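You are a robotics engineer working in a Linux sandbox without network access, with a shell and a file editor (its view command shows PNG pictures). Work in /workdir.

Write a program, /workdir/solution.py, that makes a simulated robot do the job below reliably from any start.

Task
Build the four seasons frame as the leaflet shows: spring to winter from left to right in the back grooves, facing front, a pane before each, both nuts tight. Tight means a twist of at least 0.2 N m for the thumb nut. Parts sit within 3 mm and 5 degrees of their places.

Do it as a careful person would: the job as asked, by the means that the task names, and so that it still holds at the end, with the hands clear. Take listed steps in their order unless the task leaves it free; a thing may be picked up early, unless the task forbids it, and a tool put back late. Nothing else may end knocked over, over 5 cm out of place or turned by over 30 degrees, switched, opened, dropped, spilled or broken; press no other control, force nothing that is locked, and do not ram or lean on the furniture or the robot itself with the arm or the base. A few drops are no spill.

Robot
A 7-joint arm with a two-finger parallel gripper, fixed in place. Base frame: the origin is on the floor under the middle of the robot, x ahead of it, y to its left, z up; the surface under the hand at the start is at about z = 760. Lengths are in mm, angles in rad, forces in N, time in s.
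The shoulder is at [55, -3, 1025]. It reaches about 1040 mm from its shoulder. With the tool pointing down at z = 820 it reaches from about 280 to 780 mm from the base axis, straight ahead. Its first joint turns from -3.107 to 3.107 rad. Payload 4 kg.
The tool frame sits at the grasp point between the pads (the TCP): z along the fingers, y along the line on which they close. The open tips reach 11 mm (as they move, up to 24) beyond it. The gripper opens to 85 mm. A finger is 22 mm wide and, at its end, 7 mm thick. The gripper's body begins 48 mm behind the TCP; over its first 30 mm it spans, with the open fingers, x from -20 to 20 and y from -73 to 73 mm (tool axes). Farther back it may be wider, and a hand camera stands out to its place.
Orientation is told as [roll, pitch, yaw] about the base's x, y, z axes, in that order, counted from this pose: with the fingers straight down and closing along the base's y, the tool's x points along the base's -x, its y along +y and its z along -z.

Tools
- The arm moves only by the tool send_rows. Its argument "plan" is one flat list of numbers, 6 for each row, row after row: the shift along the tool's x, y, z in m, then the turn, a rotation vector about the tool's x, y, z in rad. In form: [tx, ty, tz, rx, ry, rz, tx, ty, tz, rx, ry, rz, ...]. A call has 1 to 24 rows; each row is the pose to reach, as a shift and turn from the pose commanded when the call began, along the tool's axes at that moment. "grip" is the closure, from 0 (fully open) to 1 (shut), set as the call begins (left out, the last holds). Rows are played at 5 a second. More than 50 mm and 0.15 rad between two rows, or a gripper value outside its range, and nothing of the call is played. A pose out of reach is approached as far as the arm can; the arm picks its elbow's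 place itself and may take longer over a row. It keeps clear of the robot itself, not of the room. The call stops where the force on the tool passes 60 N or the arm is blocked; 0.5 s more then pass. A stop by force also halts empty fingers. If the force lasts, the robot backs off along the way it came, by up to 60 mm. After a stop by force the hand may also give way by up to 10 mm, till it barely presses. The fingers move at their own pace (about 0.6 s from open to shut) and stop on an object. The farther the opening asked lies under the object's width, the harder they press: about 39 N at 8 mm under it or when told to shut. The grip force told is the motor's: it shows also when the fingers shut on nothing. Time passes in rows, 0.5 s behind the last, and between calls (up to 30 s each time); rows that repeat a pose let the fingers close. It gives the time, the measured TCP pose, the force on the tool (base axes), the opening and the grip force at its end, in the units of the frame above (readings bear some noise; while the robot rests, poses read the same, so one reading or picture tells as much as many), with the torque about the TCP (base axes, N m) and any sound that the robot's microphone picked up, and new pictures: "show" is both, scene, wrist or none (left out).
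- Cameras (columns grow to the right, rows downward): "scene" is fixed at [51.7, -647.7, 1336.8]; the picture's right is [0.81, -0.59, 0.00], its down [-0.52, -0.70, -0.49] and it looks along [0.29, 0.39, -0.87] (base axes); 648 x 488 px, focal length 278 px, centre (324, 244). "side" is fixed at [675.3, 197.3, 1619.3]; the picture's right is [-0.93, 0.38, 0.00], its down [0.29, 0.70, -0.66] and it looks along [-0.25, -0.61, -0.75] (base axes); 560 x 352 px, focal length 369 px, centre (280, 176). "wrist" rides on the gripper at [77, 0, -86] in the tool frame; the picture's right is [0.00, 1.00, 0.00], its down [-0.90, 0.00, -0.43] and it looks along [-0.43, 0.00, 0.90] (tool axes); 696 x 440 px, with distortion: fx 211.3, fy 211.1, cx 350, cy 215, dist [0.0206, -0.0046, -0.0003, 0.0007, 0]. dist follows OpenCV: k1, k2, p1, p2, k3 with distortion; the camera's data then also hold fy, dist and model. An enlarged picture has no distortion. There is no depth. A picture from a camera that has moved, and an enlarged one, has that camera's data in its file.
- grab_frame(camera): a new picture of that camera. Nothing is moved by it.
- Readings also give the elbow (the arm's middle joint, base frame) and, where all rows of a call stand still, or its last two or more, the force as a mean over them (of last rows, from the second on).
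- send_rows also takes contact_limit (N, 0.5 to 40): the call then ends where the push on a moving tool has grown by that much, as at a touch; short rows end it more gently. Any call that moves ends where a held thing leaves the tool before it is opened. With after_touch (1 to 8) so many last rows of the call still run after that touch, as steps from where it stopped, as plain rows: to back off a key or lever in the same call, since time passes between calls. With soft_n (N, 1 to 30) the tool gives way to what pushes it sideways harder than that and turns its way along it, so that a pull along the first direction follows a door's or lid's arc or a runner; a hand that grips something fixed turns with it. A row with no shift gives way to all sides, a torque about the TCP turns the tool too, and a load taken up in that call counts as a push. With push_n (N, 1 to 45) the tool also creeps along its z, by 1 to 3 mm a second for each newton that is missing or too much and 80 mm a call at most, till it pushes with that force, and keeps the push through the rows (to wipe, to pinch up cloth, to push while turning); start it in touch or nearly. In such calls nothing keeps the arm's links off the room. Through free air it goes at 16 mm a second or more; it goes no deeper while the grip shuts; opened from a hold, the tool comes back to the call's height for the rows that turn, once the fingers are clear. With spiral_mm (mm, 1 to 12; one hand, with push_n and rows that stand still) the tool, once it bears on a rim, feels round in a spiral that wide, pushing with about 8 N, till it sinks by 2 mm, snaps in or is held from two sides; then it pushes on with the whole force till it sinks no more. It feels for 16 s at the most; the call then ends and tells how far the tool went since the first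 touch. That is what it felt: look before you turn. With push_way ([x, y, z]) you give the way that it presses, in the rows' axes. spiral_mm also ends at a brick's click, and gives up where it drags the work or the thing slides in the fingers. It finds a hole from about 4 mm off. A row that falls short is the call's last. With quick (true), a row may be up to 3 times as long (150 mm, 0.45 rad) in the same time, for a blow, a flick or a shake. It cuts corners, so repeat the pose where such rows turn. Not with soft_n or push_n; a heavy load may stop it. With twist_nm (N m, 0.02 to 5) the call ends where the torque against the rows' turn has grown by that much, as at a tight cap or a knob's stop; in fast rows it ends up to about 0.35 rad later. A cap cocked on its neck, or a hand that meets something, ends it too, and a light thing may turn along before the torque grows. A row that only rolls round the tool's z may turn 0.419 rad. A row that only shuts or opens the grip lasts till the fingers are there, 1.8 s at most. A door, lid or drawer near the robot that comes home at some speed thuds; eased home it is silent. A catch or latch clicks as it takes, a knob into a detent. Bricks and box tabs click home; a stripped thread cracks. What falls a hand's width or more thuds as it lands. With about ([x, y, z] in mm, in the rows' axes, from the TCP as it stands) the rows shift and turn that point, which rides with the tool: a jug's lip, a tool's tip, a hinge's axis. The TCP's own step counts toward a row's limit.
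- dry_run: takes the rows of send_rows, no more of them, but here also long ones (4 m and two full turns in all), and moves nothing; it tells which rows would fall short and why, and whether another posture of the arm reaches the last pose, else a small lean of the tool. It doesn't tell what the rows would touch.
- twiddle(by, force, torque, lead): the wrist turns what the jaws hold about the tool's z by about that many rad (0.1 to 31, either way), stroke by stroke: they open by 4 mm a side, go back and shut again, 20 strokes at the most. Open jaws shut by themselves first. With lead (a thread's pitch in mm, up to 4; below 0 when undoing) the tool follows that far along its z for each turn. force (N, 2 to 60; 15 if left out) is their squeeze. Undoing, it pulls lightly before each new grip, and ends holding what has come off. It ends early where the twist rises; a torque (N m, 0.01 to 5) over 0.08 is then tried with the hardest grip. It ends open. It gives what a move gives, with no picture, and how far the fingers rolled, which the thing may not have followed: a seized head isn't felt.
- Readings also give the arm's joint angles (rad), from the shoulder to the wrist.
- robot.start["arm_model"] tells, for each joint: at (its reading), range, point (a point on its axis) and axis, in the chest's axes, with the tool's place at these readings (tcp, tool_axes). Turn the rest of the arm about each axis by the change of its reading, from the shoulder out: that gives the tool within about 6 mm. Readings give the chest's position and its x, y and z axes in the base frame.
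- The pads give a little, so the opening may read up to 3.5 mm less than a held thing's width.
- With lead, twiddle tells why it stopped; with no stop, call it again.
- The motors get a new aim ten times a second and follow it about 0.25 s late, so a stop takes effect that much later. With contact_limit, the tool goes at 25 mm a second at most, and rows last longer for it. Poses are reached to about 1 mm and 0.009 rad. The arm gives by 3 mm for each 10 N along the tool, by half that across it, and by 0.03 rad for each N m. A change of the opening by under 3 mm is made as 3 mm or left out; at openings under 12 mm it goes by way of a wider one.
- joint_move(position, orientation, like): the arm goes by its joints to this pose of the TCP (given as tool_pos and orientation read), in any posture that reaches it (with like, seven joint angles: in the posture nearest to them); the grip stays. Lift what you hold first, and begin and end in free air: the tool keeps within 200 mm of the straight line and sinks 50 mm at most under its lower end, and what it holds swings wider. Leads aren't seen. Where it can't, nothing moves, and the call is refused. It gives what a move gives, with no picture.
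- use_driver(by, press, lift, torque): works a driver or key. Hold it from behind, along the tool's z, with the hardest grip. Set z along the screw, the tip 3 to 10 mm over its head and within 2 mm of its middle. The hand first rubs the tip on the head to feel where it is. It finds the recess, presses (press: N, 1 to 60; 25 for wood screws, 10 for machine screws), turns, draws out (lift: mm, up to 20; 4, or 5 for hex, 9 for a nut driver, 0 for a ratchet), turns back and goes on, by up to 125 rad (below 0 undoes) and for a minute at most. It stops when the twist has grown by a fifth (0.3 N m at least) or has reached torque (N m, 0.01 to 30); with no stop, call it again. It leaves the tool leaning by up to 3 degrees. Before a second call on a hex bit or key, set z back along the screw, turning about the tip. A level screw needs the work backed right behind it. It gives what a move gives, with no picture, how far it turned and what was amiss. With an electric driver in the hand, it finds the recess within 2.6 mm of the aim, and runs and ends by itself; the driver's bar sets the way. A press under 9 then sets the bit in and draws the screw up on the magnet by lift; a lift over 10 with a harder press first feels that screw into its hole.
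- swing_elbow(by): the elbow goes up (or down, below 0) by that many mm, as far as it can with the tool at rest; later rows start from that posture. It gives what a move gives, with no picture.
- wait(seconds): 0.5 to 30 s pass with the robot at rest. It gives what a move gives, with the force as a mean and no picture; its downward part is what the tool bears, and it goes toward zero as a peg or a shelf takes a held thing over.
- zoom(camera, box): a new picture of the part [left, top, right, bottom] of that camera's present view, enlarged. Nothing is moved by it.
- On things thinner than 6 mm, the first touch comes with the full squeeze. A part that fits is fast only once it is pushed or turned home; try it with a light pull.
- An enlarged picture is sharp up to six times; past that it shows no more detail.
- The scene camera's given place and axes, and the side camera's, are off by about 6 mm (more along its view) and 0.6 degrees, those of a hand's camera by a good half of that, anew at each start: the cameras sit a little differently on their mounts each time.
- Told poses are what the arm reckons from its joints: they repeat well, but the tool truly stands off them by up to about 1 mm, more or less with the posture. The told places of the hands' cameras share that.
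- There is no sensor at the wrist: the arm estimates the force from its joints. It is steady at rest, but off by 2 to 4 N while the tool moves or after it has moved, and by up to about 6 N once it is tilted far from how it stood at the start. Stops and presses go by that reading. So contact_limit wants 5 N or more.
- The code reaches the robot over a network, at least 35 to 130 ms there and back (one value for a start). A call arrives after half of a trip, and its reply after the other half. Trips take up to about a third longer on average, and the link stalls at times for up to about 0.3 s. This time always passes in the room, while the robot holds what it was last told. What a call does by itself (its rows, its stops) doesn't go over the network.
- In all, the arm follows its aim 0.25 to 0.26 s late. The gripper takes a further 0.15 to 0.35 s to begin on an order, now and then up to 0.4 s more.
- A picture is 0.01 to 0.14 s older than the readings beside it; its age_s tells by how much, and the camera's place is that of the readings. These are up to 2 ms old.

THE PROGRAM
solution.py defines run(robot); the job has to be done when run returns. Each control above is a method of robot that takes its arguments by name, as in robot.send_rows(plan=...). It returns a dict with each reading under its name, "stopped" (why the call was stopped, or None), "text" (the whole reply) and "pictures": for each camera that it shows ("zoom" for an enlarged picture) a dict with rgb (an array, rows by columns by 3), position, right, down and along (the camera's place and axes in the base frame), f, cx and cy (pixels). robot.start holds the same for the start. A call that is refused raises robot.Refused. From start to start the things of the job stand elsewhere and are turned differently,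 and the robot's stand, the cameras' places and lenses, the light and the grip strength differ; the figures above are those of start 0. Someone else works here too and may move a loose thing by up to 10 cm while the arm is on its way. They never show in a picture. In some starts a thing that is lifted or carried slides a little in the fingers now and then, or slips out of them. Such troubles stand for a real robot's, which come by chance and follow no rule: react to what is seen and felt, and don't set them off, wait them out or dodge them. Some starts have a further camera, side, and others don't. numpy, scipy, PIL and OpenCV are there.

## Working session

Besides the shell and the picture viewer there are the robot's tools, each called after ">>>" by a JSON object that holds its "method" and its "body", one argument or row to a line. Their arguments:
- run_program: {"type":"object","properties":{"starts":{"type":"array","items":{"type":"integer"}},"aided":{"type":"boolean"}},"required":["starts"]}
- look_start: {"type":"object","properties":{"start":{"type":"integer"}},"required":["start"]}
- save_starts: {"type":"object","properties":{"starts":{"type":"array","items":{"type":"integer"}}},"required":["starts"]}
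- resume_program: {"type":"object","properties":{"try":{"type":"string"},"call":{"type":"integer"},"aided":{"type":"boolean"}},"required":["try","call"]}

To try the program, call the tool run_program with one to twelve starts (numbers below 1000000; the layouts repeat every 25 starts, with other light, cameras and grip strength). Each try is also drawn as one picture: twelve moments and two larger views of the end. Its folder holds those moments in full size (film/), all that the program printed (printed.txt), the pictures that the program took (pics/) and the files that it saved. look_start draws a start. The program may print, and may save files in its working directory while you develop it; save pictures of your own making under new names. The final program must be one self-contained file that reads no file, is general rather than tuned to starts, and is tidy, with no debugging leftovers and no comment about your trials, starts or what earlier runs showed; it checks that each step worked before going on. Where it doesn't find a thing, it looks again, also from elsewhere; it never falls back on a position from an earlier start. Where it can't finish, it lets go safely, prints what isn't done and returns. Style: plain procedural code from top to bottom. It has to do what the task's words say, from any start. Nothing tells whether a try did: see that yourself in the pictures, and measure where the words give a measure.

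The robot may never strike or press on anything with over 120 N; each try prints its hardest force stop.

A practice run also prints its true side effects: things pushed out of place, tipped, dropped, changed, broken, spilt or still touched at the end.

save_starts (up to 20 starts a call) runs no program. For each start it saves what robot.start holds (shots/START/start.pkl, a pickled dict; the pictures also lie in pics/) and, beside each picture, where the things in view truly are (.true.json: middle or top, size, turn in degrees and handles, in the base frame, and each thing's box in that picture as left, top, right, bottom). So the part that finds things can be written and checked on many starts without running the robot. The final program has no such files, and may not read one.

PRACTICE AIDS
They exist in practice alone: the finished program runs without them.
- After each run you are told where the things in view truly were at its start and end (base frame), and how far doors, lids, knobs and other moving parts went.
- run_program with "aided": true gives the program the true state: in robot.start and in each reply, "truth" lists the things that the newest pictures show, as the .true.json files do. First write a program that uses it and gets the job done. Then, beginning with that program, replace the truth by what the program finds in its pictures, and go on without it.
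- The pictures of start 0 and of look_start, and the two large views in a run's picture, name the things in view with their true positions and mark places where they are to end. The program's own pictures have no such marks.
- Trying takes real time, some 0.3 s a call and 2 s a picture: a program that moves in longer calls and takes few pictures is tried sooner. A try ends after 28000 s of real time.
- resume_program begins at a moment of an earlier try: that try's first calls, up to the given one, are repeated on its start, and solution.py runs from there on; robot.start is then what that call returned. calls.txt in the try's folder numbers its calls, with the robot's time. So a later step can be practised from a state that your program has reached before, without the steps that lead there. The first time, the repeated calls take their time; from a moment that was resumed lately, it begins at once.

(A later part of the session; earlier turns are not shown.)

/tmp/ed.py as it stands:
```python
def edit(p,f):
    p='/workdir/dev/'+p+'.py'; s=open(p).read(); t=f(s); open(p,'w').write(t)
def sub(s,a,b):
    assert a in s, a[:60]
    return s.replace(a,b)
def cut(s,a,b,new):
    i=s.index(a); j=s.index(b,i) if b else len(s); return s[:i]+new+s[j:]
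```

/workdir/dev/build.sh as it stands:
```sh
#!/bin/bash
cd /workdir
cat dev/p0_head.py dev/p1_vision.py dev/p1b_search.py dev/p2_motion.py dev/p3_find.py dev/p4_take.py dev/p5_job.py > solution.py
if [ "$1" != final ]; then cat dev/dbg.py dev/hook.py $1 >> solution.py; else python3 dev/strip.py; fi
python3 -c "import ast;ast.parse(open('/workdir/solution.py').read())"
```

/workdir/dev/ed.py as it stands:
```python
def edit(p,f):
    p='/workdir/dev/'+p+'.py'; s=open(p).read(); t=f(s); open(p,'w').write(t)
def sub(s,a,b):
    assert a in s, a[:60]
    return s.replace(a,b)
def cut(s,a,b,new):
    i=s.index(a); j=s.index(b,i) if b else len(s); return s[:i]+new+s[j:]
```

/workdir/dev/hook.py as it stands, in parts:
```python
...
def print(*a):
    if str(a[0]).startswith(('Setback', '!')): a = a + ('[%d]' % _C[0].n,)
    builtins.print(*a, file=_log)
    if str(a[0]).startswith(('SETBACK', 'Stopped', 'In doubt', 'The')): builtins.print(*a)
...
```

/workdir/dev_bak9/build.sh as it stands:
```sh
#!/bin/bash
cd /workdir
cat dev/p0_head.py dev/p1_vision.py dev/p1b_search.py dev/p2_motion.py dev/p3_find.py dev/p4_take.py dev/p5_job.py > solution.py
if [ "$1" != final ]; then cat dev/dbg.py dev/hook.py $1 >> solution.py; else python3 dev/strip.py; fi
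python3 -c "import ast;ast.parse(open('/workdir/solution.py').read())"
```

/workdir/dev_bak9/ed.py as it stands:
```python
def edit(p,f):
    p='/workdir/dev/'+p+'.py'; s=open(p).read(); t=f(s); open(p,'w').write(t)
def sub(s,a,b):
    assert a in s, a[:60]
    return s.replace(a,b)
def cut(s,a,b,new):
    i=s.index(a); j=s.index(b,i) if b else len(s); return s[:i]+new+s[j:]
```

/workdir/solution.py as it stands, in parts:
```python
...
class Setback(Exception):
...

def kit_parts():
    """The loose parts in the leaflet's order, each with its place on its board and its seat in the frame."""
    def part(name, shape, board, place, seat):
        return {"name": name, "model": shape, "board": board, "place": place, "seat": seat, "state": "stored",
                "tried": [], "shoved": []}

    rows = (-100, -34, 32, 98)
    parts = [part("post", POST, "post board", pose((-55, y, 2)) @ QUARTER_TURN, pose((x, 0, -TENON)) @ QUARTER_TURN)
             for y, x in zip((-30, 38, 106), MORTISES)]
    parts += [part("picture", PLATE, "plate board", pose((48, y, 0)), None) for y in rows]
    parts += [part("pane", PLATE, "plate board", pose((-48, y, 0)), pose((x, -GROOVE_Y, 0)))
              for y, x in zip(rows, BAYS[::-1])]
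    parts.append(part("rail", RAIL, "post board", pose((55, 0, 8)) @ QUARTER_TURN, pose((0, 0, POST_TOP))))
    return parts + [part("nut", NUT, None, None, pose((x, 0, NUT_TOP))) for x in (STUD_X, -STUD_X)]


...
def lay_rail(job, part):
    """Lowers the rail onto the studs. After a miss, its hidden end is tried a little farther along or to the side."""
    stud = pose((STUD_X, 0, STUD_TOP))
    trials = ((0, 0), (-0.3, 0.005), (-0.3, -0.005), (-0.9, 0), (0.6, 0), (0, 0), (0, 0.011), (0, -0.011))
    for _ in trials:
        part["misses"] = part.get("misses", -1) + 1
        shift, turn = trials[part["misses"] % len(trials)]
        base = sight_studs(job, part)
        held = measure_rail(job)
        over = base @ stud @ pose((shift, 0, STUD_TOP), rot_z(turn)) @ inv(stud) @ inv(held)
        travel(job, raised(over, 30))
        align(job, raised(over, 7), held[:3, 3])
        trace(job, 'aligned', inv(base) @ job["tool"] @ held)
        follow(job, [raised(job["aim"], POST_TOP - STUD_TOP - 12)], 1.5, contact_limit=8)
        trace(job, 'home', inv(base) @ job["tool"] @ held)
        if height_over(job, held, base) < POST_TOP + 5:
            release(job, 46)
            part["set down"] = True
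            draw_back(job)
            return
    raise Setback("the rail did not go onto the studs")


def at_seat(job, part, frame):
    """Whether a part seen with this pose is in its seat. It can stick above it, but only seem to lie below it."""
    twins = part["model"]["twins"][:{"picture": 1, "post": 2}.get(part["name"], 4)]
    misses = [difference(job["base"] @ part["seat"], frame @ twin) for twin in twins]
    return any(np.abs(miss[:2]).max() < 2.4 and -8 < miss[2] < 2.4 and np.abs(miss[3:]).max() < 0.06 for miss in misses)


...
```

>>> {"method": "run_program", "body": {
  "starts": [1033,1027,1019,1026,1018,350,351,352,353,354,355,356],
  "aided": true
}}

```text
start 1033: the program ran to its end; ended at 1212 s after 426 calls; force stops 0; side effects: none; picture: runs/046_start1033/film.png
truly, at the start (base frame, mm): frame post middle [199.0, -544.0, 821.0], turned -139.0 degrees; frame post middle [245.0, -595.0, 821.0], turned -139.0 degrees; frame post middle [290.0, -646.0, 821.0], turned -139.0 degrees; spring picture middle [550.0, -255.0, 811.0], turned -130.0 degrees; clear pane middle [510.0, -97.0, 811.0], turned -130.0 degrees; summer picture middle [448.0, -171.0, 811.0], turned -130.0 degrees; clear pane middle [560.0, -139.0, 811.0], turned -130.0 degrees; autumn picture middle [600.0, -297.0, 811.0], turned -130.0 degrees; clear pane middle [611.0, -181.0, 811.0], turned -130.0 degrees; winter picture middle [499.0, -213.0, 811.0], turned -130.0 degrees; clear pane middle [662.0, -224.0, 811.0], turned -130.0 degrees; top rail middle [137.0, -640.0, 781.0], turned -49.0 degrees; thumb nut middle [159.0, -476.0, 774.0], turned -139.0 degrees; thumb nut middle [113.0, -517.0, 774.0], turned -139.0 degrees; picture board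 middle [556.0, -198.0, 772.0], turned -130.0 degrees
truly, at the end (base frame, mm): frame post middle [408.0, -355.0, 817.0], turned -135.0 degrees; frame post middle [363.0, -399.0, 817.0], turned -135.0 degrees; frame post middle [318.0, -444.0, 817.0], turned -135.0 degrees; spring picture middle [434.0, -336.0, 823.0], turned -135.0 degrees; clear pane middle [292.0, -463.0, 823.0], turned -135.0 degrees; summer picture middle [389.0, -381.0, 823.0], turned -135.0 degrees; clear pane middle [337.0, -419.0, 823.0], turned -135.0 degrees; autumn picture middle [344.0, -425.0, 823.0], turned -135.0 degrees; clear pane middle [382.0, -374.0, 823.0], turned -135.0 degrees; winter picture middle [299.0, -470.0, 823.0], turned -135.0 degrees; clear pane middle [427.0, -329.0, 823.0], turned -136.0 degrees; top rail middle [363.0, -400.0, 873.0], turned -135.0 degrees; thumb nut middle [454.0, -308.0, 884.0], turned 143.0 degrees; thumb nut middle [272.0, -490.0, 884.0], turned 152.0 degrees; frame base middle [363.0, -399.0, 824.0], turned -135.0 degrees
The frame is built and both nuts are tight.

start 1027: the program ran to its end; ended at 1366 s after 502 calls; force stops 0; side effects: none; picture: runs/046_start1027/film.png
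truly, at the start (base frame, mm): frame post middle [286.0, -458.0, 821.0], turned -139.0 degrees; frame post middle [330.0, -509.0, 821.0], turned -139.0 degrees; frame post middle [374.0, -561.0, 821.0], turned -139.0 degrees; spring picture middle [653.0, -133.0, 811.0], turned -132.0 degrees; clear pane middle [620.0, 26.0, 811.0], turned -132.0 degrees; summer picture middle [555.0, -45.0, 811.0], turned -132.0 degrees; clear pane middle [669.0, -18.0, 811.0], turned -132.0 degrees; autumn picture middle [702.0, -178.0, 811.0], turned -132.0 degrees; clear pane middle [718.0, -62.0, 811.0], turned -132.0 degrees; winter picture middle [604.0, -89.0, 811.0], turned -132.0 degrees; clear pane middle [766.0, -107.0, 811.0], turned -132.0 degrees; top rail middle [221.0, -552.0, 781.0], turned -49.0 degrees; thumb nut middle [235.0, -406.0, 774.0], turned -17.0 degrees; thumb nut middle [199.0, -429.0, 774.0], turned -139.0 degrees; picture board middle [662.0, -76.0, 772.0], turned -132.0 degrees
truly, at the end (base frame, mm): frame post middle [516.0, -249.0, 817.0], turned -135.0 degrees; frame post middle [471.0, -294.0, 817.0], turned -135.0 degrees; frame post middle [426.0, -339.0, 817.0], turned -134.0 degrees; spring picture middle [542.0, -231.0, 823.0], turned -135.0 degrees; clear pane middle [400.0, -357.0, 823.0], turned -135.0 degrees; summer picture middle [497.0, -275.0, 823.0], turned -136.0 degrees; clear pane middle [444.0, -313.0, 823.0], turned -135.0 degrees; autumn picture middle [451.0, -320.0, 823.0], turned -135.0 degrees; clear pane middle [490.0, -269.0, 823.0], turned -136.0 degrees; winter picture middle [407.0, -364.0, 823.0], turned -135.0 degrees; clear pane middle [535.0, -224.0, 823.0], turned -135.0 degrees; top rail middle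 [472.0, -294.0, 873.0], turned -135.0 degrees; thumb nut middle [562.0, -203.0, 884.0], turned -43.0 degrees; thumb nut middle [379.0, -385.0, 884.0], turned 142.0 degrees; frame base middle [471.0, -294.0, 824.0], turned -135.0 degrees
The frame is built and both nuts are tight.

start 1019: the program ran to its end; ended at 1198 s after 506 calls; force stops 0; side effects: none; picture: runs/046_start1019/film.png
truly, at the start (base frame, mm): frame post middle [315.0, -580.0, 821.0], turned -124.0 degrees; frame post middle [372.0, -618.0, 821.0], turned -124.0 degrees; frame post middle [428.0, -656.0, 821.0], turned -124.0 degrees; spring picture middle [670.0, -248.0, 811.0], turned -139.0 degrees; clear pane middle [655.0, -86.0, 811.0], turned -139.0 degrees; summer picture middle [583.0, -149.0, 811.0], turned -139.0 degrees; clear pane middle [698.0, -135.0, 811.0], turned -139.0 degrees; autumn picture middle [713.0, -298.0, 811.0], turned -139.0 degrees; clear pane middle [742.0, -185.0, 811.0], turned -139.0 degrees; winter picture middle [626.0, -199.0, 811.0], turned -139.0 degrees; clear pane middle [785.0, -235.0, 811.0], turned -139.0 degrees; top rail middle [279.0, -688.0, 781.0], turned -34.0 degrees; thumb nut middle [266.0, -429.0, 766.0], turned 68.0 degrees; thumb nut middle [224.0, -576.0, 774.0], turned -124.0 degrees; frame post board middle [310.0, -643.0, 772.0], turned -124.0 degrees
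truly, at the end (base frame, mm): frame post middle [551.0, -356.0, 817.0], turned -135.0 degrees; frame post middle [506.0, -400.0, 817.0], turned -136.0 degrees; frame post middle [461.0, -445.0, 817.0], turned -135.0 degrees; spring picture middle [577.0, -336.0, 823.0], turned -135.0 degrees; clear pane middle [435.0, -464.0, 823.0], turned -135.0 degrees; summer picture middle [532.0, -382.0, 823.0], turned -135.0 degrees; clear pane middle [480.0, -419.0, 823.0], turned -135.0 degrees; autumn picture middle [487.0, -426.0, 823.0], turned -135.0 degrees; clear pane middle [525.0, -375.0, 823.0], turned -135.0 degrees; winter picture middle [442.0, -471.0, 823.0], turned -135.0 degrees; clear pane middle [569.0, -330.0, 823.0], turned -135.0 degrees; top rail middle [506.0, -400.0, 873.0], turned -135.0 degrees; thumb nut middle [415.0, -491.0, 884.0], turned -31.0 degrees; thumb nut middle [597.0, -309.0, 884.0], turned 1.0 degrees; frame base middle [506.0, -400.0, 824.0], turned -135.0 degrees
The frame is built and both nuts are tight.

start 1026: the program ran to its end; ended at 1150 s after 441 calls; force stops 0; side effects: none; picture: runs/046_start1026/film.png
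truly, at the start (base frame, mm): frame post middle [156.0, -629.0, 821.0], turned -129.0 degrees; frame post middle [209.0, -671.0, 821.0], turned -129.0 degrees; frame post middle [262.0, -714.0, 821.0], turned -129.0 degrees; spring picture middle [563.0, -344.0, 811.0], turned -136.0 degrees; clear pane middle [542.0, -182.0, 811.0], turned -136.0 degrees; summer picture middle [472.0, -249.0, 811.0], turned -136.0 degrees; clear pane middle [587.0, -230.0, 811.0], turned -136.0 degrees; autumn picture middle [609.0, -392.0, 811.0], turned -136.0 degrees; clear pane middle [633.0, -278.0, 811.0], turned -136.0 degrees; winter picture middle [518.0, -296.0, 811.0], turned -136.0 degrees; clear pane middle [678.0, -326.0, 811.0], turned -136.0 degrees; top rail middle [111.0, -733.0, 781.0], turned -39.0 degrees; thumb nut middle [105.0, -568.0, 774.0], turned -129.0 degrees; thumb nut middle [66.0, -617.0, 774.0], turned -129.0 degrees; picture board middle [576.0, -288.0, 772.0], turned -136.0 degrees
truly, at the end (base frame, mm): frame post middle [409.0, -426.0, 817.0], turned -136.0 degrees; frame post middle [364.0, -471.0, 817.0], turned -135.0 degrees; frame post middle [319.0, -516.0, 817.0], turned -135.0 degrees; spring picture middle [436.0, -407.0, 823.0], turned -135.0 degrees; clear pane middle [293.0, -535.0, 823.0], turned -135.0 degrees; summer picture middle [390.0, -451.0, 823.0], turned -135.0 degrees; clear pane middle [337.0, -490.0, 823.0], turned -135.0 degrees; autumn picture middle [345.0, -496.0, 823.0], turned -135.0 degrees; clear pane middle [383.0, -445.0, 823.0], turned -135.0 degrees; winter picture middle [300.0, -542.0, 823.0], turned -135.0 degrees; clear pane middle [429.0, -400.0, 823.0], turned -135.0 degrees; top rail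 middle [364.0, -471.0, 873.0], turned -135.0 degrees; thumb nut middle [455.0, -380.0, 884.0], turned 164.0 degrees; thumb nut middle [273.0, -562.0, 884.0], turned 159.0 degrees; frame base middle [364.0, -471.0, 824.0], turned -135.0 degrees
The frame is built and both nuts are tight.

start 1018: the program ran to its end; ended at 1149 s after 465 calls; force stops 0; side effects: none; picture: runs/046_start1018/film.png
truly, at the start (base frame, mm): frame post middle [111.0, -594.0, 821.0], turned -133.0 degrees; frame post middle [161.0, -640.0, 821.0], turned -133.0 degrees; frame post middle [211.0, -686.0, 821.0], turned -133.0 degrees; spring picture middle [514.0, -312.0, 811.0], turned -135.0 degrees; clear pane middle [488.0, -151.0, 811.0], turned -135.0 degrees; summer picture middle [420.0, -218.0, 811.0], turned -135.0 degrees; clear pane middle [535.0, -197.0, 811.0], turned -135.0 degrees; autumn picture middle [560.0, -358.0, 811.0], turned -135.0 degrees; clear pane middle [581.0, -244.0, 811.0], turned -135.0 degrees; winter picture middle [467.0, -265.0, 811.0], turned -135.0 degrees; clear pane middle [628.0, -291.0, 811.0], turned -135.0 degrees; top rail middle [58.0, -695.0, 781.0], turned -43.0 degrees; thumb nut middle [68.0, -507.0, 774.0], turned -31.0 degrees; thumb nut middle [21.0, -575.0, 774.0], turned -133.0 degrees; picture board middle [525.0, -255.0, 772.0], turned -135.0 degrees; frame base middle [329.0, -435.0, 824.0], turned -135.0 degrees
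truly, at the end (base frame, mm): frame post middle [373.0, -390.0, 817.0], turned -137.0 degrees; frame post middle [328.0, -435.0, 817.0], turned -135.0 degrees; frame post middle [283.0, -479.0, 817.0], turned -135.0 degrees; spring picture middle [399.0, -371.0, 823.0], turned -135.0 degrees; clear pane middle [257.0, -499.0, 823.0], turned -135.0 degrees; summer picture middle [353.0, -416.0, 823.0], turned -135.0 degrees; clear pane middle [302.0, -454.0, 823.0], turned -135.0 degrees; autumn picture middle [309.0, -461.0, 823.0], turned -136.0 degrees; clear pane middle [346.0, -409.0, 823.0], turned -135.0 degrees; winter picture middle [264.0, -506.0, 823.0], turned -135.0 degrees; clear pane middle [392.0, -364.0, 823.0], turned -135.0 degrees; top rail middle [328.0, -435.0, 873.0], turned -135.0 degrees; thumb nut middle [419.0, -344.0, 884.0], turned 173.0 degrees; thumb nut middle [237.0, -526.0, 884.0], turned 160.0 degrees; frame base middle [328.0, -435.0, 824.0], turned -135.0 degrees
The frame is built and both nuts are tight.

start 350: the program ran to its end; ended at 1080 s after 448 calls; force stops 0; side effects: none; picture: runs/046_start350/film.png
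truly, at the start (base frame, mm): frame post middle [259.0, -594.0, 821.0], turned -126.0 degrees; frame post middle [315.0, -634.0, 821.0], turned -126.0 degrees; frame post middle [370.0, -674.0, 821.0], turned -126.0 degrees; spring picture middle [655.0, -279.0, 811.0], turned -137.0 degrees; clear pane middle [636.0, -117.0, 811.0], turned -137.0 degrees; summer picture middle [565.0, -182.0, 811.0], turned -137.0 degrees; clear pane middle [680.0, -165.0, 811.0], turned -137.0 degrees; autumn picture middle [699.0, -327.0, 811.0], turned -137.0 degrees; clear pane middle [725.0, -214.0, 811.0], turned -137.0 degrees; winter picture middle [610.0, -230.0, 811.0], turned -137.0 degrees; clear pane middle [770.0, -262.0, 811.0], turned -137.0 degrees; top rail middle [219.0, -701.0, 781.0], turned -36.0 degrees; thumb nut middle [234.0, -513.0, 771.0], turned -8.0 degrees; thumb nut middle [203.0, -580.0, 774.0], turned 97.0 degrees; frame base middle [470.0, -435.0, 824.0], turned -135.0 degrees
truly, at the end (base frame, mm): frame post middle [515.0, -390.0, 817.0], turned -135.0 degrees; frame post middle [470.0, -435.0, 817.0], turned -133.0 degrees; frame post middle [425.0, -480.0, 817.0], turned -135.0 degrees; spring picture middle [541.0, -371.0, 823.0], turned -135.0 degrees; clear pane middle [399.0, -499.0, 823.0], turned -135.0 degrees; summer picture middle [496.0, -416.0, 823.0], turned -135.0 degrees; clear pane middle [444.0, -454.0, 823.0], turned -135.0 degrees; autumn picture middle [451.0, -461.0, 823.0], turned -135.0 degrees; clear pane middle [489.0, -410.0, 823.0], turned -135.0 degrees; winter picture middle [406.0, -506.0, 823.0], turned -136.0 degrees; clear pane middle [534.0, -365.0, 823.0], turned -135.0 degrees; top rail middle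 [470.0, -434.0, 873.0], turned -135.0 degrees; thumb nut middle [561.0, -344.0, 884.0], turned 124.0 degrees; thumb nut middle [379.0, -526.0, 884.0], turned 12.0 degrees; frame base middle [470.0, -435.0, 824.0], turned -135.0 degrees
The frame is built and both nuts are tight.

start 351: the program ran to its end; ended at 1132 s after 430 calls; force stops 0; side effects: none; picture: runs/046_start351/film.png
truly, at the start (base frame, mm): frame post middle [156.0, -629.0, 821.0], turned -129.0 degrees; frame post middle [209.0, -671.0, 821.0], turned -129.0 degrees; frame post middle [262.0, -714.0, 821.0], turned -129.0 degrees; spring picture middle [563.0, -344.0, 811.0], turned -136.0 degrees; clear pane middle [542.0, -182.0, 811.0], turned -136.0 degrees; summer picture middle [472.0, -248.0, 811.0], turned -136.0 degrees; clear pane middle [587.0, -230.0, 811.0], turned -136.0 degrees; autumn picture middle [609.0, -392.0, 811.0], turned -136.0 degrees; clear pane middle [633.0, -278.0, 811.0], turned -136.0 degrees; winter picture middle [518.0, -296.0, 811.0], turned -136.0 degrees; clear pane middle [678.0, -326.0, 811.0], turned -136.0 degrees; top rail middle [111.0, -733.0, 781.0], turned -39.0 degrees; thumb nut middle [105.0, -568.0, 774.0], turned -129.0 degrees; thumb nut middle [66.0, -617.0, 774.0], turned -129.0 degrees; picture board middle [576.0, -288.0, 772.0], turned -136.0 degrees; frame base middle [364.0, -470.0, 824.0], turned -135.0 degrees
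truly, at the end (base frame, mm): frame post middle [409.0, -426.0, 817.0], turned -136.0 degrees; frame post middle [364.0, -471.0, 817.0], turned -135.0 degrees; frame post middle [320.0, -515.0, 817.0], turned -135.0 degrees; spring picture middle [436.0, -407.0, 823.0], turned -135.0 degrees; clear pane middle [293.0, -535.0, 823.0], turned -135.0 degrees; summer picture middle [389.0, -452.0, 823.0], turned -135.0 degrees; clear pane middle [338.0, -489.0, 823.0], turned -135.0 degrees; autumn picture middle [346.0, -497.0, 823.0], turned -135.0 degrees; clear pane middle [383.0, -445.0, 823.0], turned -135.0 degrees; winter picture middle [300.0, -541.0, 823.0], turned -136.0 degrees; clear pane middle [428.0, -400.0, 823.0], turned -135.0 degrees; top rail middle [364.0, -470.0, 873.0], turned -135.0 degrees; thumb nut middle [456.0, -380.0, 884.0], turned -165.0 degrees; thumb nut middle [273.0, -561.0, 884.0], turned 158.0 degrees; frame base middle [364.0, -471.0, 824.0], turned -135.0 degrees
The frame is built and both nuts are tight.

start 352: the program ran to its end; ended at 1205 s after 442 calls; force stops 0; side effects: none; picture: runs/046_start352/film.png
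truly, at the start (base frame, mm): frame post middle [286.0, -457.0, 821.0], turned -139.0 degrees; frame post middle [330.0, -509.0, 821.0], turned -139.0 degrees; frame post middle [374.0, -561.0, 821.0], turned -139.0 degrees; spring picture middle [653.0, -133.0, 811.0], turned -132.0 degrees; clear pane middle [620.0, 27.0, 811.0], turned -132.0 degrees; summer picture middle [555.0, -45.0, 811.0], turned -132.0 degrees; clear pane middle [669.0, -18.0, 811.0], turned -132.0 degrees; autumn picture middle [702.0, -178.0, 811.0], turned -132.0 degrees; clear pane middle [718.0, -62.0, 811.0], turned -132.0 degrees; winter picture middle [604.0, -89.0, 811.0], turned -132.0 degrees; clear pane middle [766.0, -107.0, 811.0], turned -132.0 degrees; top rail middle [222.0, -552.0, 781.0], turned -49.0 degrees; thumb nut middle [235.0, -406.0, 774.0], turned -17.0 degrees; thumb nut middle [199.0, -429.0, 774.0], turned -139.0 degrees; picture board middle [662.0, -76.0, 772.0], turned -132.0 degrees; frame base middle [470.0, -293.0, 824.0], turned -135.0 degrees
truly, at the end (base frame, mm): frame post middle [515.0, -249.0, 817.0], turned -136.0 degrees; frame post middle [470.0, -294.0, 817.0], turned -136.0 degrees; frame post middle [425.0, -338.0, 817.0], turned -134.0 degrees; spring picture middle [541.0, -229.0, 823.0], turned -135.0 degrees; clear pane middle [399.0, -358.0, 823.0], turned -135.0 degrees; summer picture middle [496.0, -275.0, 823.0], turned -135.0 degrees; clear pane middle [444.0, -312.0, 823.0], turned -135.0 degrees; autumn picture middle [451.0, -319.0, 823.0], turned -135.0 degrees; clear pane middle [489.0, -268.0, 823.0], turned -136.0 degrees; winter picture middle [406.0, -364.0, 823.0], turned -135.0 degrees; clear pane middle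 [534.0, -223.0, 823.0], turned -136.0 degrees; top rail middle [470.0, -293.0, 873.0], turned -135.0 degrees; thumb nut middle [561.0, -203.0, 884.0], turned -98.0 degrees; thumb nut middle [379.0, -385.0, 884.0], turned 174.0 degrees; frame base middle [470.0, -294.0, 824.0], turned -135.0 degrees
The frame is built and both nuts are tight.

start 353: the program ran to its end; ended at 1352 s after 568 calls; force stops 0; side effects: none; picture: runs/046_start353/film.png
truly, at the start (base frame, mm): frame post middle [306.0, -555.0, 821.0], turned -123.0 degrees; frame post middle [363.0, -592.0, 821.0], turned -123.0 degrees; frame post middle [420.0, -629.0, 821.0], turned -123.0 degrees; spring picture middle [671.0, -255.0, 811.0], turned -136.0 degrees; clear pane middle [647.0, -94.0, 811.0], turned -136.0 degrees; summer picture middle [578.0, -161.0, 811.0], turned -136.0 degrees; clear pane middle [693.0, -141.0, 811.0], turned -136.0 degrees; autumn picture middle [717.0, -302.0, 811.0], turned -136.0 degrees; clear pane middle [739.0, -188.0, 811.0], turned -136.0 degrees; winter picture middle [624.0, -208.0, 811.0], turned -136.0 degrees; clear pane middle [785.0, -235.0, 811.0], turned -136.0 degrees; top rail middle [272.0, -664.0, 781.0], turned -33.0 degrees; thumb nut middle [248.0, -501.0, 774.0], turned -123.0 degrees; thumb nut middle [215.0, -553.0, 774.0], turned -123.0 degrees; frame post board middle [302.0, -618.0, 772.0], turned -123.0 degrees; frame base middle [505.0, -400.0, 824.0], turned -135.0 degrees
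truly, at the end (base frame, mm): frame post middle [551.0, -355.0, 817.0], turned -137.0 degrees; frame post middle [506.0, -400.0, 817.0], turned -135.0 degrees; frame post middle [461.0, -444.0, 817.0], turned -135.0 degrees; spring picture middle [577.0, -337.0, 823.0], turned -135.0 degrees; clear pane middle [434.0, -463.0, 823.0], turned -135.0 degrees; summer picture middle [532.0, -381.0, 823.0], turned -135.0 degrees; clear pane middle [480.0, -418.0, 823.0], turned -136.0 degrees; autumn picture middle [486.0, -426.0, 823.0], turned -135.0 degrees; clear pane middle [525.0, -374.0, 823.0], turned -135.0 degrees; winter picture middle [441.0, -471.0, 823.0], turned -135.0 degrees; clear pane middle [570.0, -330.0, 823.0], turned -135.0 degrees; top rail middle [506.0, -399.0, 873.0], turned -135.0 degrees; thumb nut middle [597.0, -309.0, 884.0], turned 158.0 degrees; thumb nut middle [414.0, -491.0, 884.0], turned 156.0 degrees; frame base middle [506.0, -400.0, 824.0], turned -135.0 degrees
The frame is built and both nuts are tight.

start 354: the program ran to its end; ended at 1222 s after 427 calls; force stops 0; side effects: none; picture: runs/046_start354/film.png
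truly, at the start (base frame, mm): frame post middle [179.0, -606.0, 821.0], turned -132.0 degrees; frame post middle [230.0, -651.0, 821.0], turned -132.0 degrees; frame post middle [280.0, -697.0, 821.0], turned -132.0 degrees; spring picture middle [551.0, -328.0, 811.0], turned -128.0 degrees; clear pane middle [506.0, -171.0, 811.0], turned -128.0 degrees; summer picture middle [447.0, -246.0, 811.0], turned -128.0 degrees; clear pane middle [558.0, -211.0, 811.0], turned -128.0 degrees; autumn picture middle [603.0, -368.0, 811.0], turned -128.0 degrees; clear pane middle [610.0, -252.0, 811.0], turned -128.0 degrees; winter picture middle [499.0, -287.0, 811.0], turned -128.0 degrees; clear pane middle [662.0, -293.0, 811.0], turned -128.0 degrees; top rail middle [128.0, -708.0, 781.0], turned -42.0 degrees; thumb nut middle [152.0, -539.0, 774.0], turned 10.0 degrees; thumb nut middle [89.0, -589.0, 774.0], turned -132.0 degrees; picture board middle [556.0, -270.0, 772.0], turned -128.0 degrees; water jug middle [856.0, -191.0, 865.0], turned 65.0 degrees
truly, at the end (base frame, mm): frame post middle [409.0, -426.0, 817.0], turned -136.0 degrees; frame post middle [364.0, -471.0, 817.0], turned -137.0 degrees; frame post middle [319.0, -515.0, 817.0], turned -135.0 degrees; spring picture middle [434.0, -407.0, 823.0], turned -135.0 degrees; clear pane middle [293.0, -535.0, 823.0], turned -134.0 degrees; summer picture middle [390.0, -452.0, 823.0], turned -135.0 degrees; clear pane middle [338.0, -489.0, 823.0], turned -135.0 degrees; autumn picture middle [344.0, -497.0, 823.0], turned -135.0 degrees; clear pane middle [383.0, -445.0, 823.0], turned -135.0 degrees; winter picture middle [299.0, -541.0, 823.0], turned -135.0 degrees; clear pane middle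 [428.0, -400.0, 823.0], turned -135.0 degrees; top rail middle [364.0, -471.0, 873.0], turned -135.0 degrees; thumb nut middle [455.0, -380.0, 884.0], turned -36.0 degrees; thumb nut middle [273.0, -562.0, 884.0], turned 164.0 degrees; frame base middle [364.0, -471.0, 824.0], turned -135.0 degrees
The frame is built and both nuts are tight.

start 355: the program ran to its end; ended at 1140 s after 440 calls; force stops 0; side effects: none; picture: runs/046_start355/film.png
truly, at the start (base frame, mm): frame post middle [219.0, -564.0, 821.0], turned -135.0 degrees; frame post middle [267.0, -612.0, 821.0], turned -135.0 degrees; frame post middle [315.0, -659.0, 821.0], turned -135.0 degrees; spring picture middle [580.0, -276.0, 811.0], turned -130.0 degrees; clear pane middle [540.0, -118.0, 811.0], turned -130.0 degrees; summer picture middle [479.0, -192.0, 811.0], turned -130.0 degrees; clear pane middle [591.0, -160.0, 811.0], turned -130.0 degrees; autumn picture middle [631.0, -318.0, 811.0], turned -130.0 degrees; clear pane middle [642.0, -202.0, 811.0], turned -130.0 degrees; winter picture middle [530.0, -234.0, 811.0], turned -130.0 degrees; clear pane middle [692.0, -245.0, 811.0], turned -130.0 degrees; top rail middle [163.0, -663.0, 781.0], turned -45.0 degrees; thumb nut middle [182.0, -505.0, 774.0], turned -71.0 degrees; thumb nut middle [152.0, -540.0, 774.0], turned -144.0 degrees; frame base middle [399.0, -435.0, 824.0], turned -135.0 degrees; picture board middle [586.0, -219.0, 772.0], turned -130.0 degrees
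truly, at the end (base frame, mm): frame post middle [445.0, -391.0, 817.0], turned -135.0 degrees; frame post middle [400.0, -435.0, 817.0], turned -135.0 degrees; frame post middle [355.0, -480.0, 817.0], turned -135.0 degrees; spring picture middle [471.0, -372.0, 823.0], turned -135.0 degrees; clear pane middle [328.0, -499.0, 823.0], turned -135.0 degrees; summer picture middle [426.0, -416.0, 823.0], turned -135.0 degrees; clear pane middle [373.0, -454.0, 823.0], turned -135.0 degrees; autumn picture middle [381.0, -461.0, 823.0], turned -135.0 degrees; clear pane middle [419.0, -409.0, 823.0], turned -135.0 degrees; winter picture middle [336.0, -506.0, 823.0], turned -135.0 degrees; clear pane middle [464.0, -365.0, 823.0], turned -135.0 degrees; top rail middle [400.0, -435.0, 873.0], turned -135.0 degrees; thumb nut middle [491.0, -344.0, 884.0], turned -155.0 degrees; thumb nut middle [308.0, -526.0, 884.0], turned 104.0 degrees; frame base middle [400.0, -435.0, 824.0], turned -135.0 degrees
The frame is built and both nuts are tight.

start 356: the program ran to its end; ended at 1318 s after 458 calls; force stops 0; side effects: none; picture: runs/046_start356/film.png
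truly, at the start (base frame, mm): frame post middle [273.0, -546.0, 821.0], turned -133.0 degrees; frame post middle [323.0, -593.0, 821.0], turned -133.0 degrees; frame post middle [372.0, -639.0, 821.0], turned -133.0 degrees; spring picture middle [631.0, -265.0, 811.0], turned -132.0 degrees; clear pane middle [598.0, -105.0, 811.0], turned -132.0 degrees; summer picture middle [533.0, -176.0, 811.0], turned -132.0 degrees; clear pane middle [647.0, -149.0, 811.0], turned -132.0 degrees; autumn picture middle [679.0, -309.0, 811.0], turned -132.0 degrees; clear pane middle [696.0, -194.0, 811.0], turned -132.0 degrees; winter picture middle [582.0, -220.0, 811.0], turned -132.0 degrees; clear pane middle [744.0, -238.0, 811.0], turned -132.0 degrees; top rail middle [219.0, -646.0, 781.0], turned -43.0 degrees; thumb nut middle [240.0, -444.0, 772.0], turned 150.0 degrees; thumb nut middle [169.0, -512.0, 774.0], turned -167.0 degrees; picture board middle [640.0, -208.0, 772.0], turned -132.0 degrees; frame base middle [435.0, -400.0, 824.0], turned -135.0 degrees
truly, at the end (base frame, mm): frame post middle [480.0, -356.0, 817.0], turned -135.0 degrees; frame post middle [435.0, -400.0, 817.0], turned -135.0 degrees; frame post middle [390.0, -445.0, 817.0], turned -135.0 degrees; spring picture middle [506.0, -336.0, 823.0], turned -135.0 degrees; clear pane middle [363.0, -464.0, 823.0], turned -135.0 degrees; summer picture middle [461.0, -381.0, 823.0], turned -135.0 degrees; clear pane middle [409.0, -419.0, 823.0], turned -136.0 degrees; autumn picture middle [416.0, -426.0, 823.0], turned -136.0 degrees; clear pane middle [454.0, -375.0, 823.0], turned -135.0 degrees; winter picture middle [370.0, -470.0, 823.0], turned -135.0 degrees; clear pane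 middle [498.0, -330.0, 823.0], turned -135.0 degrees; top rail middle [435.0, -400.0, 873.0], turned -135.0 degrees; thumb nut middle [526.0, -310.0, 884.0], turned -5.0 degrees; thumb nut middle [343.0, -491.0, 884.0], turned 110.0 degrees; frame base middle [435.0, -400.0, 824.0], turned -135.0 degrees
The frame is built and both nuts are tight.
```

```bash
cd /workdir; for r in runs/046_*; do echo "== ${r##*start}"; grep -h "# nut height\|# nut yaw" $r/log.txt | python3 -c "
import sys,re
o=[]
for l in sys.stdin:
    if 'height' in l: h='%.1f'%float(l.split()[-1])
    else:
        m=re.search(r'\], (-?[\d.]+)\)\] (\w+) (\d)',l)
        o.append('%s/%s%s%s'%(h,m.group(1)[:-2],'!' if m.group(2)=='True' else '','F' if m.group(3)=='1' else '') if m else h+'/?')
print(' '.join(o))"; grep -h "Setback" $r/log.txt | cut -c1-90 | tr '\n' ';'; grep -c "# rail" $r/log.txt; done
```

```text
== 1018
8.2/-157 6.1/71 3.8/-57 3.3/171! 3.3/161!F 8.3/-154 6.0/96 3.6/-15 3.3/178! 3.3/173!F 3.6/161! 3.8/160!F
Setback: a nut slipped out of the fingers [381];1
== 1019
8.4/5 6.3/-92 3.9/162 3.5/-28! 3.4/-30!F 8.0/40 6.2/-26 3.9/-96 3.6/14! 3.5/1F 3.9/-30! 4.0/-31!F
Setback: a nut slipped out of the fingers [323];Setback: a thumb nut is no longer where it was [347];1
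== 1026
8.4/-157 6.2/81 3.6/-39 3.3/167! 3.5/160!F 8.7/-155 6.4/105 3.9/-4 3.6/173! 3.4/164!F 3.8/160! 3.7/159!F
Setback: the fingers did not get round a nut [370];1
== 1027
8.9/169 6.5/48 4.4/-75 3.9/144 4.1/143F 8.7/-11 6.8/-92 4.6/172 4.1/-41! 3.6/-42F 3.7/-43F 4.1/143! 4.1/142F
Setback: a rail slipped out of the fingers [325];Setback: the fingers did not get round a nut [425];1
== 1033
7.9/175 6.2/-133 3.9/95 2.9/155! 2.9/153F 7.9/170 6.0/58 4.0/125 2.9/144! 2.9/143F 3.2/154! 3.4/152F
1
== 350
8.1/53 5.8/-52 3.5/-156 3.1/26! 3.0/16!F 7.9/162 5.9/81 3.6/1 3.1/131! 2.7/124!F 3.2/16! 3.2/12!F
Setback: a thumb nut is no longer where it was [315];1
== 351
8.8/-161 6.4/74 4.4/-41 3.7/169! 3.6/161!F 8.6/-125 6.4/132 4.5/21 3.7/-163! 3.7/-165!F 3.7/161! 3.8/158!F
1
== 352
8.9/-155 6.5/84 4.3/-39 4.0/177! 3.9/175F 8.7/-69 6.3/-143 4.3/134 4.0/-96! 4.0/-98F 3.9/176! 3.4/174F
Setback: a thumb nut is no longer where it was [371];1
== 353
8.9/-172 6.6/89 3.9/-17 3.6/159! 3.8/157F 8.6/-169 6.5/120 4.2/47 3.5/160! 3.6/158F 3.9/157! 3.9/156F
Setback: a picture slipped out of the fingers [180];Setback: the fingers did not get round a nut [490];Setback: a nut slipped out of the fingers [506];1
== 354
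8.5/-169 6.7/69 3.7/-40 3.4/166! 3.6/165F 8.5/-11 6.5/-111 4.2/150 3.8/-35! 3.9/-37F 3.6/165! 3.6/164F
1
== 355
8.3/168 6.4/47 3.8/-75 3.3/107! 3.2/104!F 8.3/-119 6.3/140 4.0/42 3.3/-151! 3.5/-155!F 3.5/104! 3.5/104!F
Setback: a thumb nut is no longer where it was [316];1
== 356
8.4/145 6.4/37 4.2/-82 3.1/117! 3.7/113F 8.4/27 6.3/-63 3.8/-153 3.4/1! 3.4/-5F 3.6/113! 3.4/110F
1
```

```bash
cd /workdir && for r in 028 046; do grep -h "# seated" runs/${r}_*/log.txt | python3 -c "
import sys,re,numpy as np,collections
D=collections.defaultdict(list)
for l in sys.stdin:
    v=[float(x) for x in re.search(r'\[(.*?)\]',l).group(1).split()]
    m=re.search(r\"\('(.*?)'\",l); D[m.group(1).split()[-1] if m else '?'].append(v)
np.set_printoptions(suppress=True,precision=3,linewidth=200)
for k,v in D.items():
    v=np.array(v); print(k,len(v),'min',v.min(0),'max',v.max(0))"; echo; done
```

```text
post 36 min [-0.872 -0.854 -2.037 -0.007 -0.005 -0.004] max [0.328 0.753 0.07  0.003 0.006 0.002]
picture 47 min [-0.757 -0.362 -1.762 -0.004 -0.003 -0.012] max [0.472 1.27  1.407 0.008 0.006 0.005]
pane 47 min [-0.533 -0.53  -1.704 -0.004 -0.01  -0.014] max [0.808 0.911 1.122 0.006 0.006 0.016]
rail 22 min [-0.005 -0.956 -0.882 -0.007 -0.003 -0.031] max [ 0.135  4.407  0.578 -0.001  0.017  0.005]

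post 36 min [-0.44  -0.671 -2.344 -0.003 -0.004 -0.005] max [ 0.473  0.438 -0.005  0.002  0.002  0.009]
picture 48 min [-0.593 -0.242 -1.533 -0.003 -0.004 -0.009] max [0.569 1.031 2.059 0.009 0.004 0.004]
pane 48 min [-0.555 -0.852 -1.44  -0.003 -0.005 -0.011] max [0.88  0.866 1.433 0.009 0.006 0.007]
rail 12 min [-0.755 -0.859 -2.154 -0.001 -0.004 -0.002] max [ 0.526  0.597 -0.174  0.001  0.007  0.003]
```

```bash
cd /workdir && python - <<'E'
import sys,glob; sys.path.insert(0,'dev')
from ed import *
def f(s):
    s=sub(s,'''        part["misses"] = part.get("misses", -1) + 1
        shift, turn = trials[part["misses"] % len(trials)]
''','''        shift, turn = trials[part["lowered"] % len(trials)]
        part["lowered"] += 1
''')
    s=sub(s,'''    return any(np.abs(miss[:2]).max() < 2.4 and -8 < miss[2] < 2.4 and np.abs(miss[3:]).max() < 0.06 for miss in misses)''',
 '''    return any(np.abs(m[:2]).max() < 2.4 and -8 < m[2] < 3 and np.abs(m[3:]).max() < 0.06 for m in misses)''')
    return s
edit('p5_job',f)
name=[p for p in glob.glob('dev/p[0-9]*.py') if 'def kit_parts' in open(p).read()]
assert len(name)==1,name
edit(name[0][4:-3],lambda s:sub(s,'"tried": [], "shoved": []}','"tried": [], "shoved": [], "lowered": 0}'))
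E
bash dev/build.sh final | grep -v shadows; cp solution.py final_047.py; diff final_041.py final_047.py
```

```text
unused top-level: []
lines 2016 longest 120 over 120: 0
256c256
<                 "tried": [], "shoved": []}
---
>                 "tried": [], "shoved": [], "lowered": 0}
955a956,958
>     def placed(x):
>         return base @ pose((x[6], x[7], 0), rot_z(x[8]))
> 
957c960
<         parts = [x / (3, 3, 3, 0.006, 0.006, 0.006, 10, 10, 0.5, 0.001, 0.001, 0.1)]
---
>         parts = [x / (3, 3, 3, 0.006, 0.006, 0.006, 10, 10, 0.1)]
961c964
<             seen = project(corrected, apply(shifted(base, x[6:]), pieces["points"]))
---
>             seen = project(corrected, apply(placed(x), pieces["points"]))
966c969
<     x = least_squares(misses, np.zeros(12), loss="soft_l1", x_scale="jac").x
---
>     x = least_squares(misses, np.zeros(9), loss="soft_l1", x_scale="jac").x
968c971
<     job["base"] = levelled(shifted(base, x[6:]), base[2, 3])
---
>     job["base"] = placed(x)
1765c1768
<     """Lowers the rail onto the studs. If its hidden end misses, it is tried a little to either side."""
---
>     """Lowers the rail onto the studs. After a miss, its hidden end is tried a little farther along or to the side."""
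1767c1770,1773
<     for turn in (0, 0.007, -0.007, 0, 0.012, -0.012):
---
>     trials = ((0, 0), (-0.3, 0.005), (-0.3, -0.005), (-0.9, 0), (0.6, 0), (0, 0), (0, 0.011), (0, -0.011))
>     for _ in trials:
>         shift, turn = trials[part["lowered"] % len(trials)]
>         part["lowered"] += 1
1770c1776
<         over = base @ stud @ pose((0, 0, STUD_TOP), rot_z(turn)) @ inv(stud) @ inv(held)
---
>         over = base @ stud @ pose((shift, 0, STUD_TOP), rot_z(turn)) @ inv(stud) @ inv(held)
1783c1789
<     """Whether a part with this pose is in its seat."""
---
>     """Whether a part seen with this pose is in its seat. It can stick above it, but only seem to lie below it."""
1786c1792
<     return any(np.abs(miss[:3]).max() < 2.4 and np.abs(miss[3:]).max() < 0.06 for miss in misses)
---
>     return any(np.abs(m[:2]).max() < 2.4 and -8 < m[2] < 3 and np.abs(m[3:]).max() < 0.06 for m in misses)
1899c1905
< def twiddle(job, angle, torque, **options):
---
> def twiddle(job, angle, torque, force=15):
1901c1907
<     reply = note(job, job["robot"].twiddle(by=angle, lead=THREAD_PITCH, torque=torque, **options))
---
>     reply = note(job, job["robot"].twiddle(by=angle, lead=THREAD_PITCH, torque=torque, force=force))
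1921,1922c1927,1932
<     """Turns the nut on a stud down until it bears on the rail, then tightens it. Tells whether that worked."""
<     for _ in range(8):
---
>     """Turns the nut on a stud down until it bears on the rail, then tightens it. Tells whether that worked.
> 
>     Each of the two stages ends when the twist rises, or when the fingers roll over a nut that sinks no more.
>     """
>     stages, last = [(31.0, RUN_DOWN_TORQUE), (2 * np.pi, FINAL_TORQUE, 60)], np.inf
>     for _ in range(10):
1925a1936,1939
>         if height < NUT_TOP - STUD_TOP + 3 and (stopped or height > last - THREAD_PITCH / 2):
>             del stages[0]
>         if not stages:
>             return True
1928,1932c1942
<         if stopped and height < NUT_TOP - STUD_TOP + 2.2:
<             twiddle(job, 1.0, FINAL_TORQUE, force=60)
<             glide(job, [raised(job["aim"], 50)], grip=closure(44))
<             return True
<         stopped = twiddle(job, 31.0, RUN_DOWN_TORQUE)
---
>         stopped, last = twiddle(job, *stages[0]), height
```

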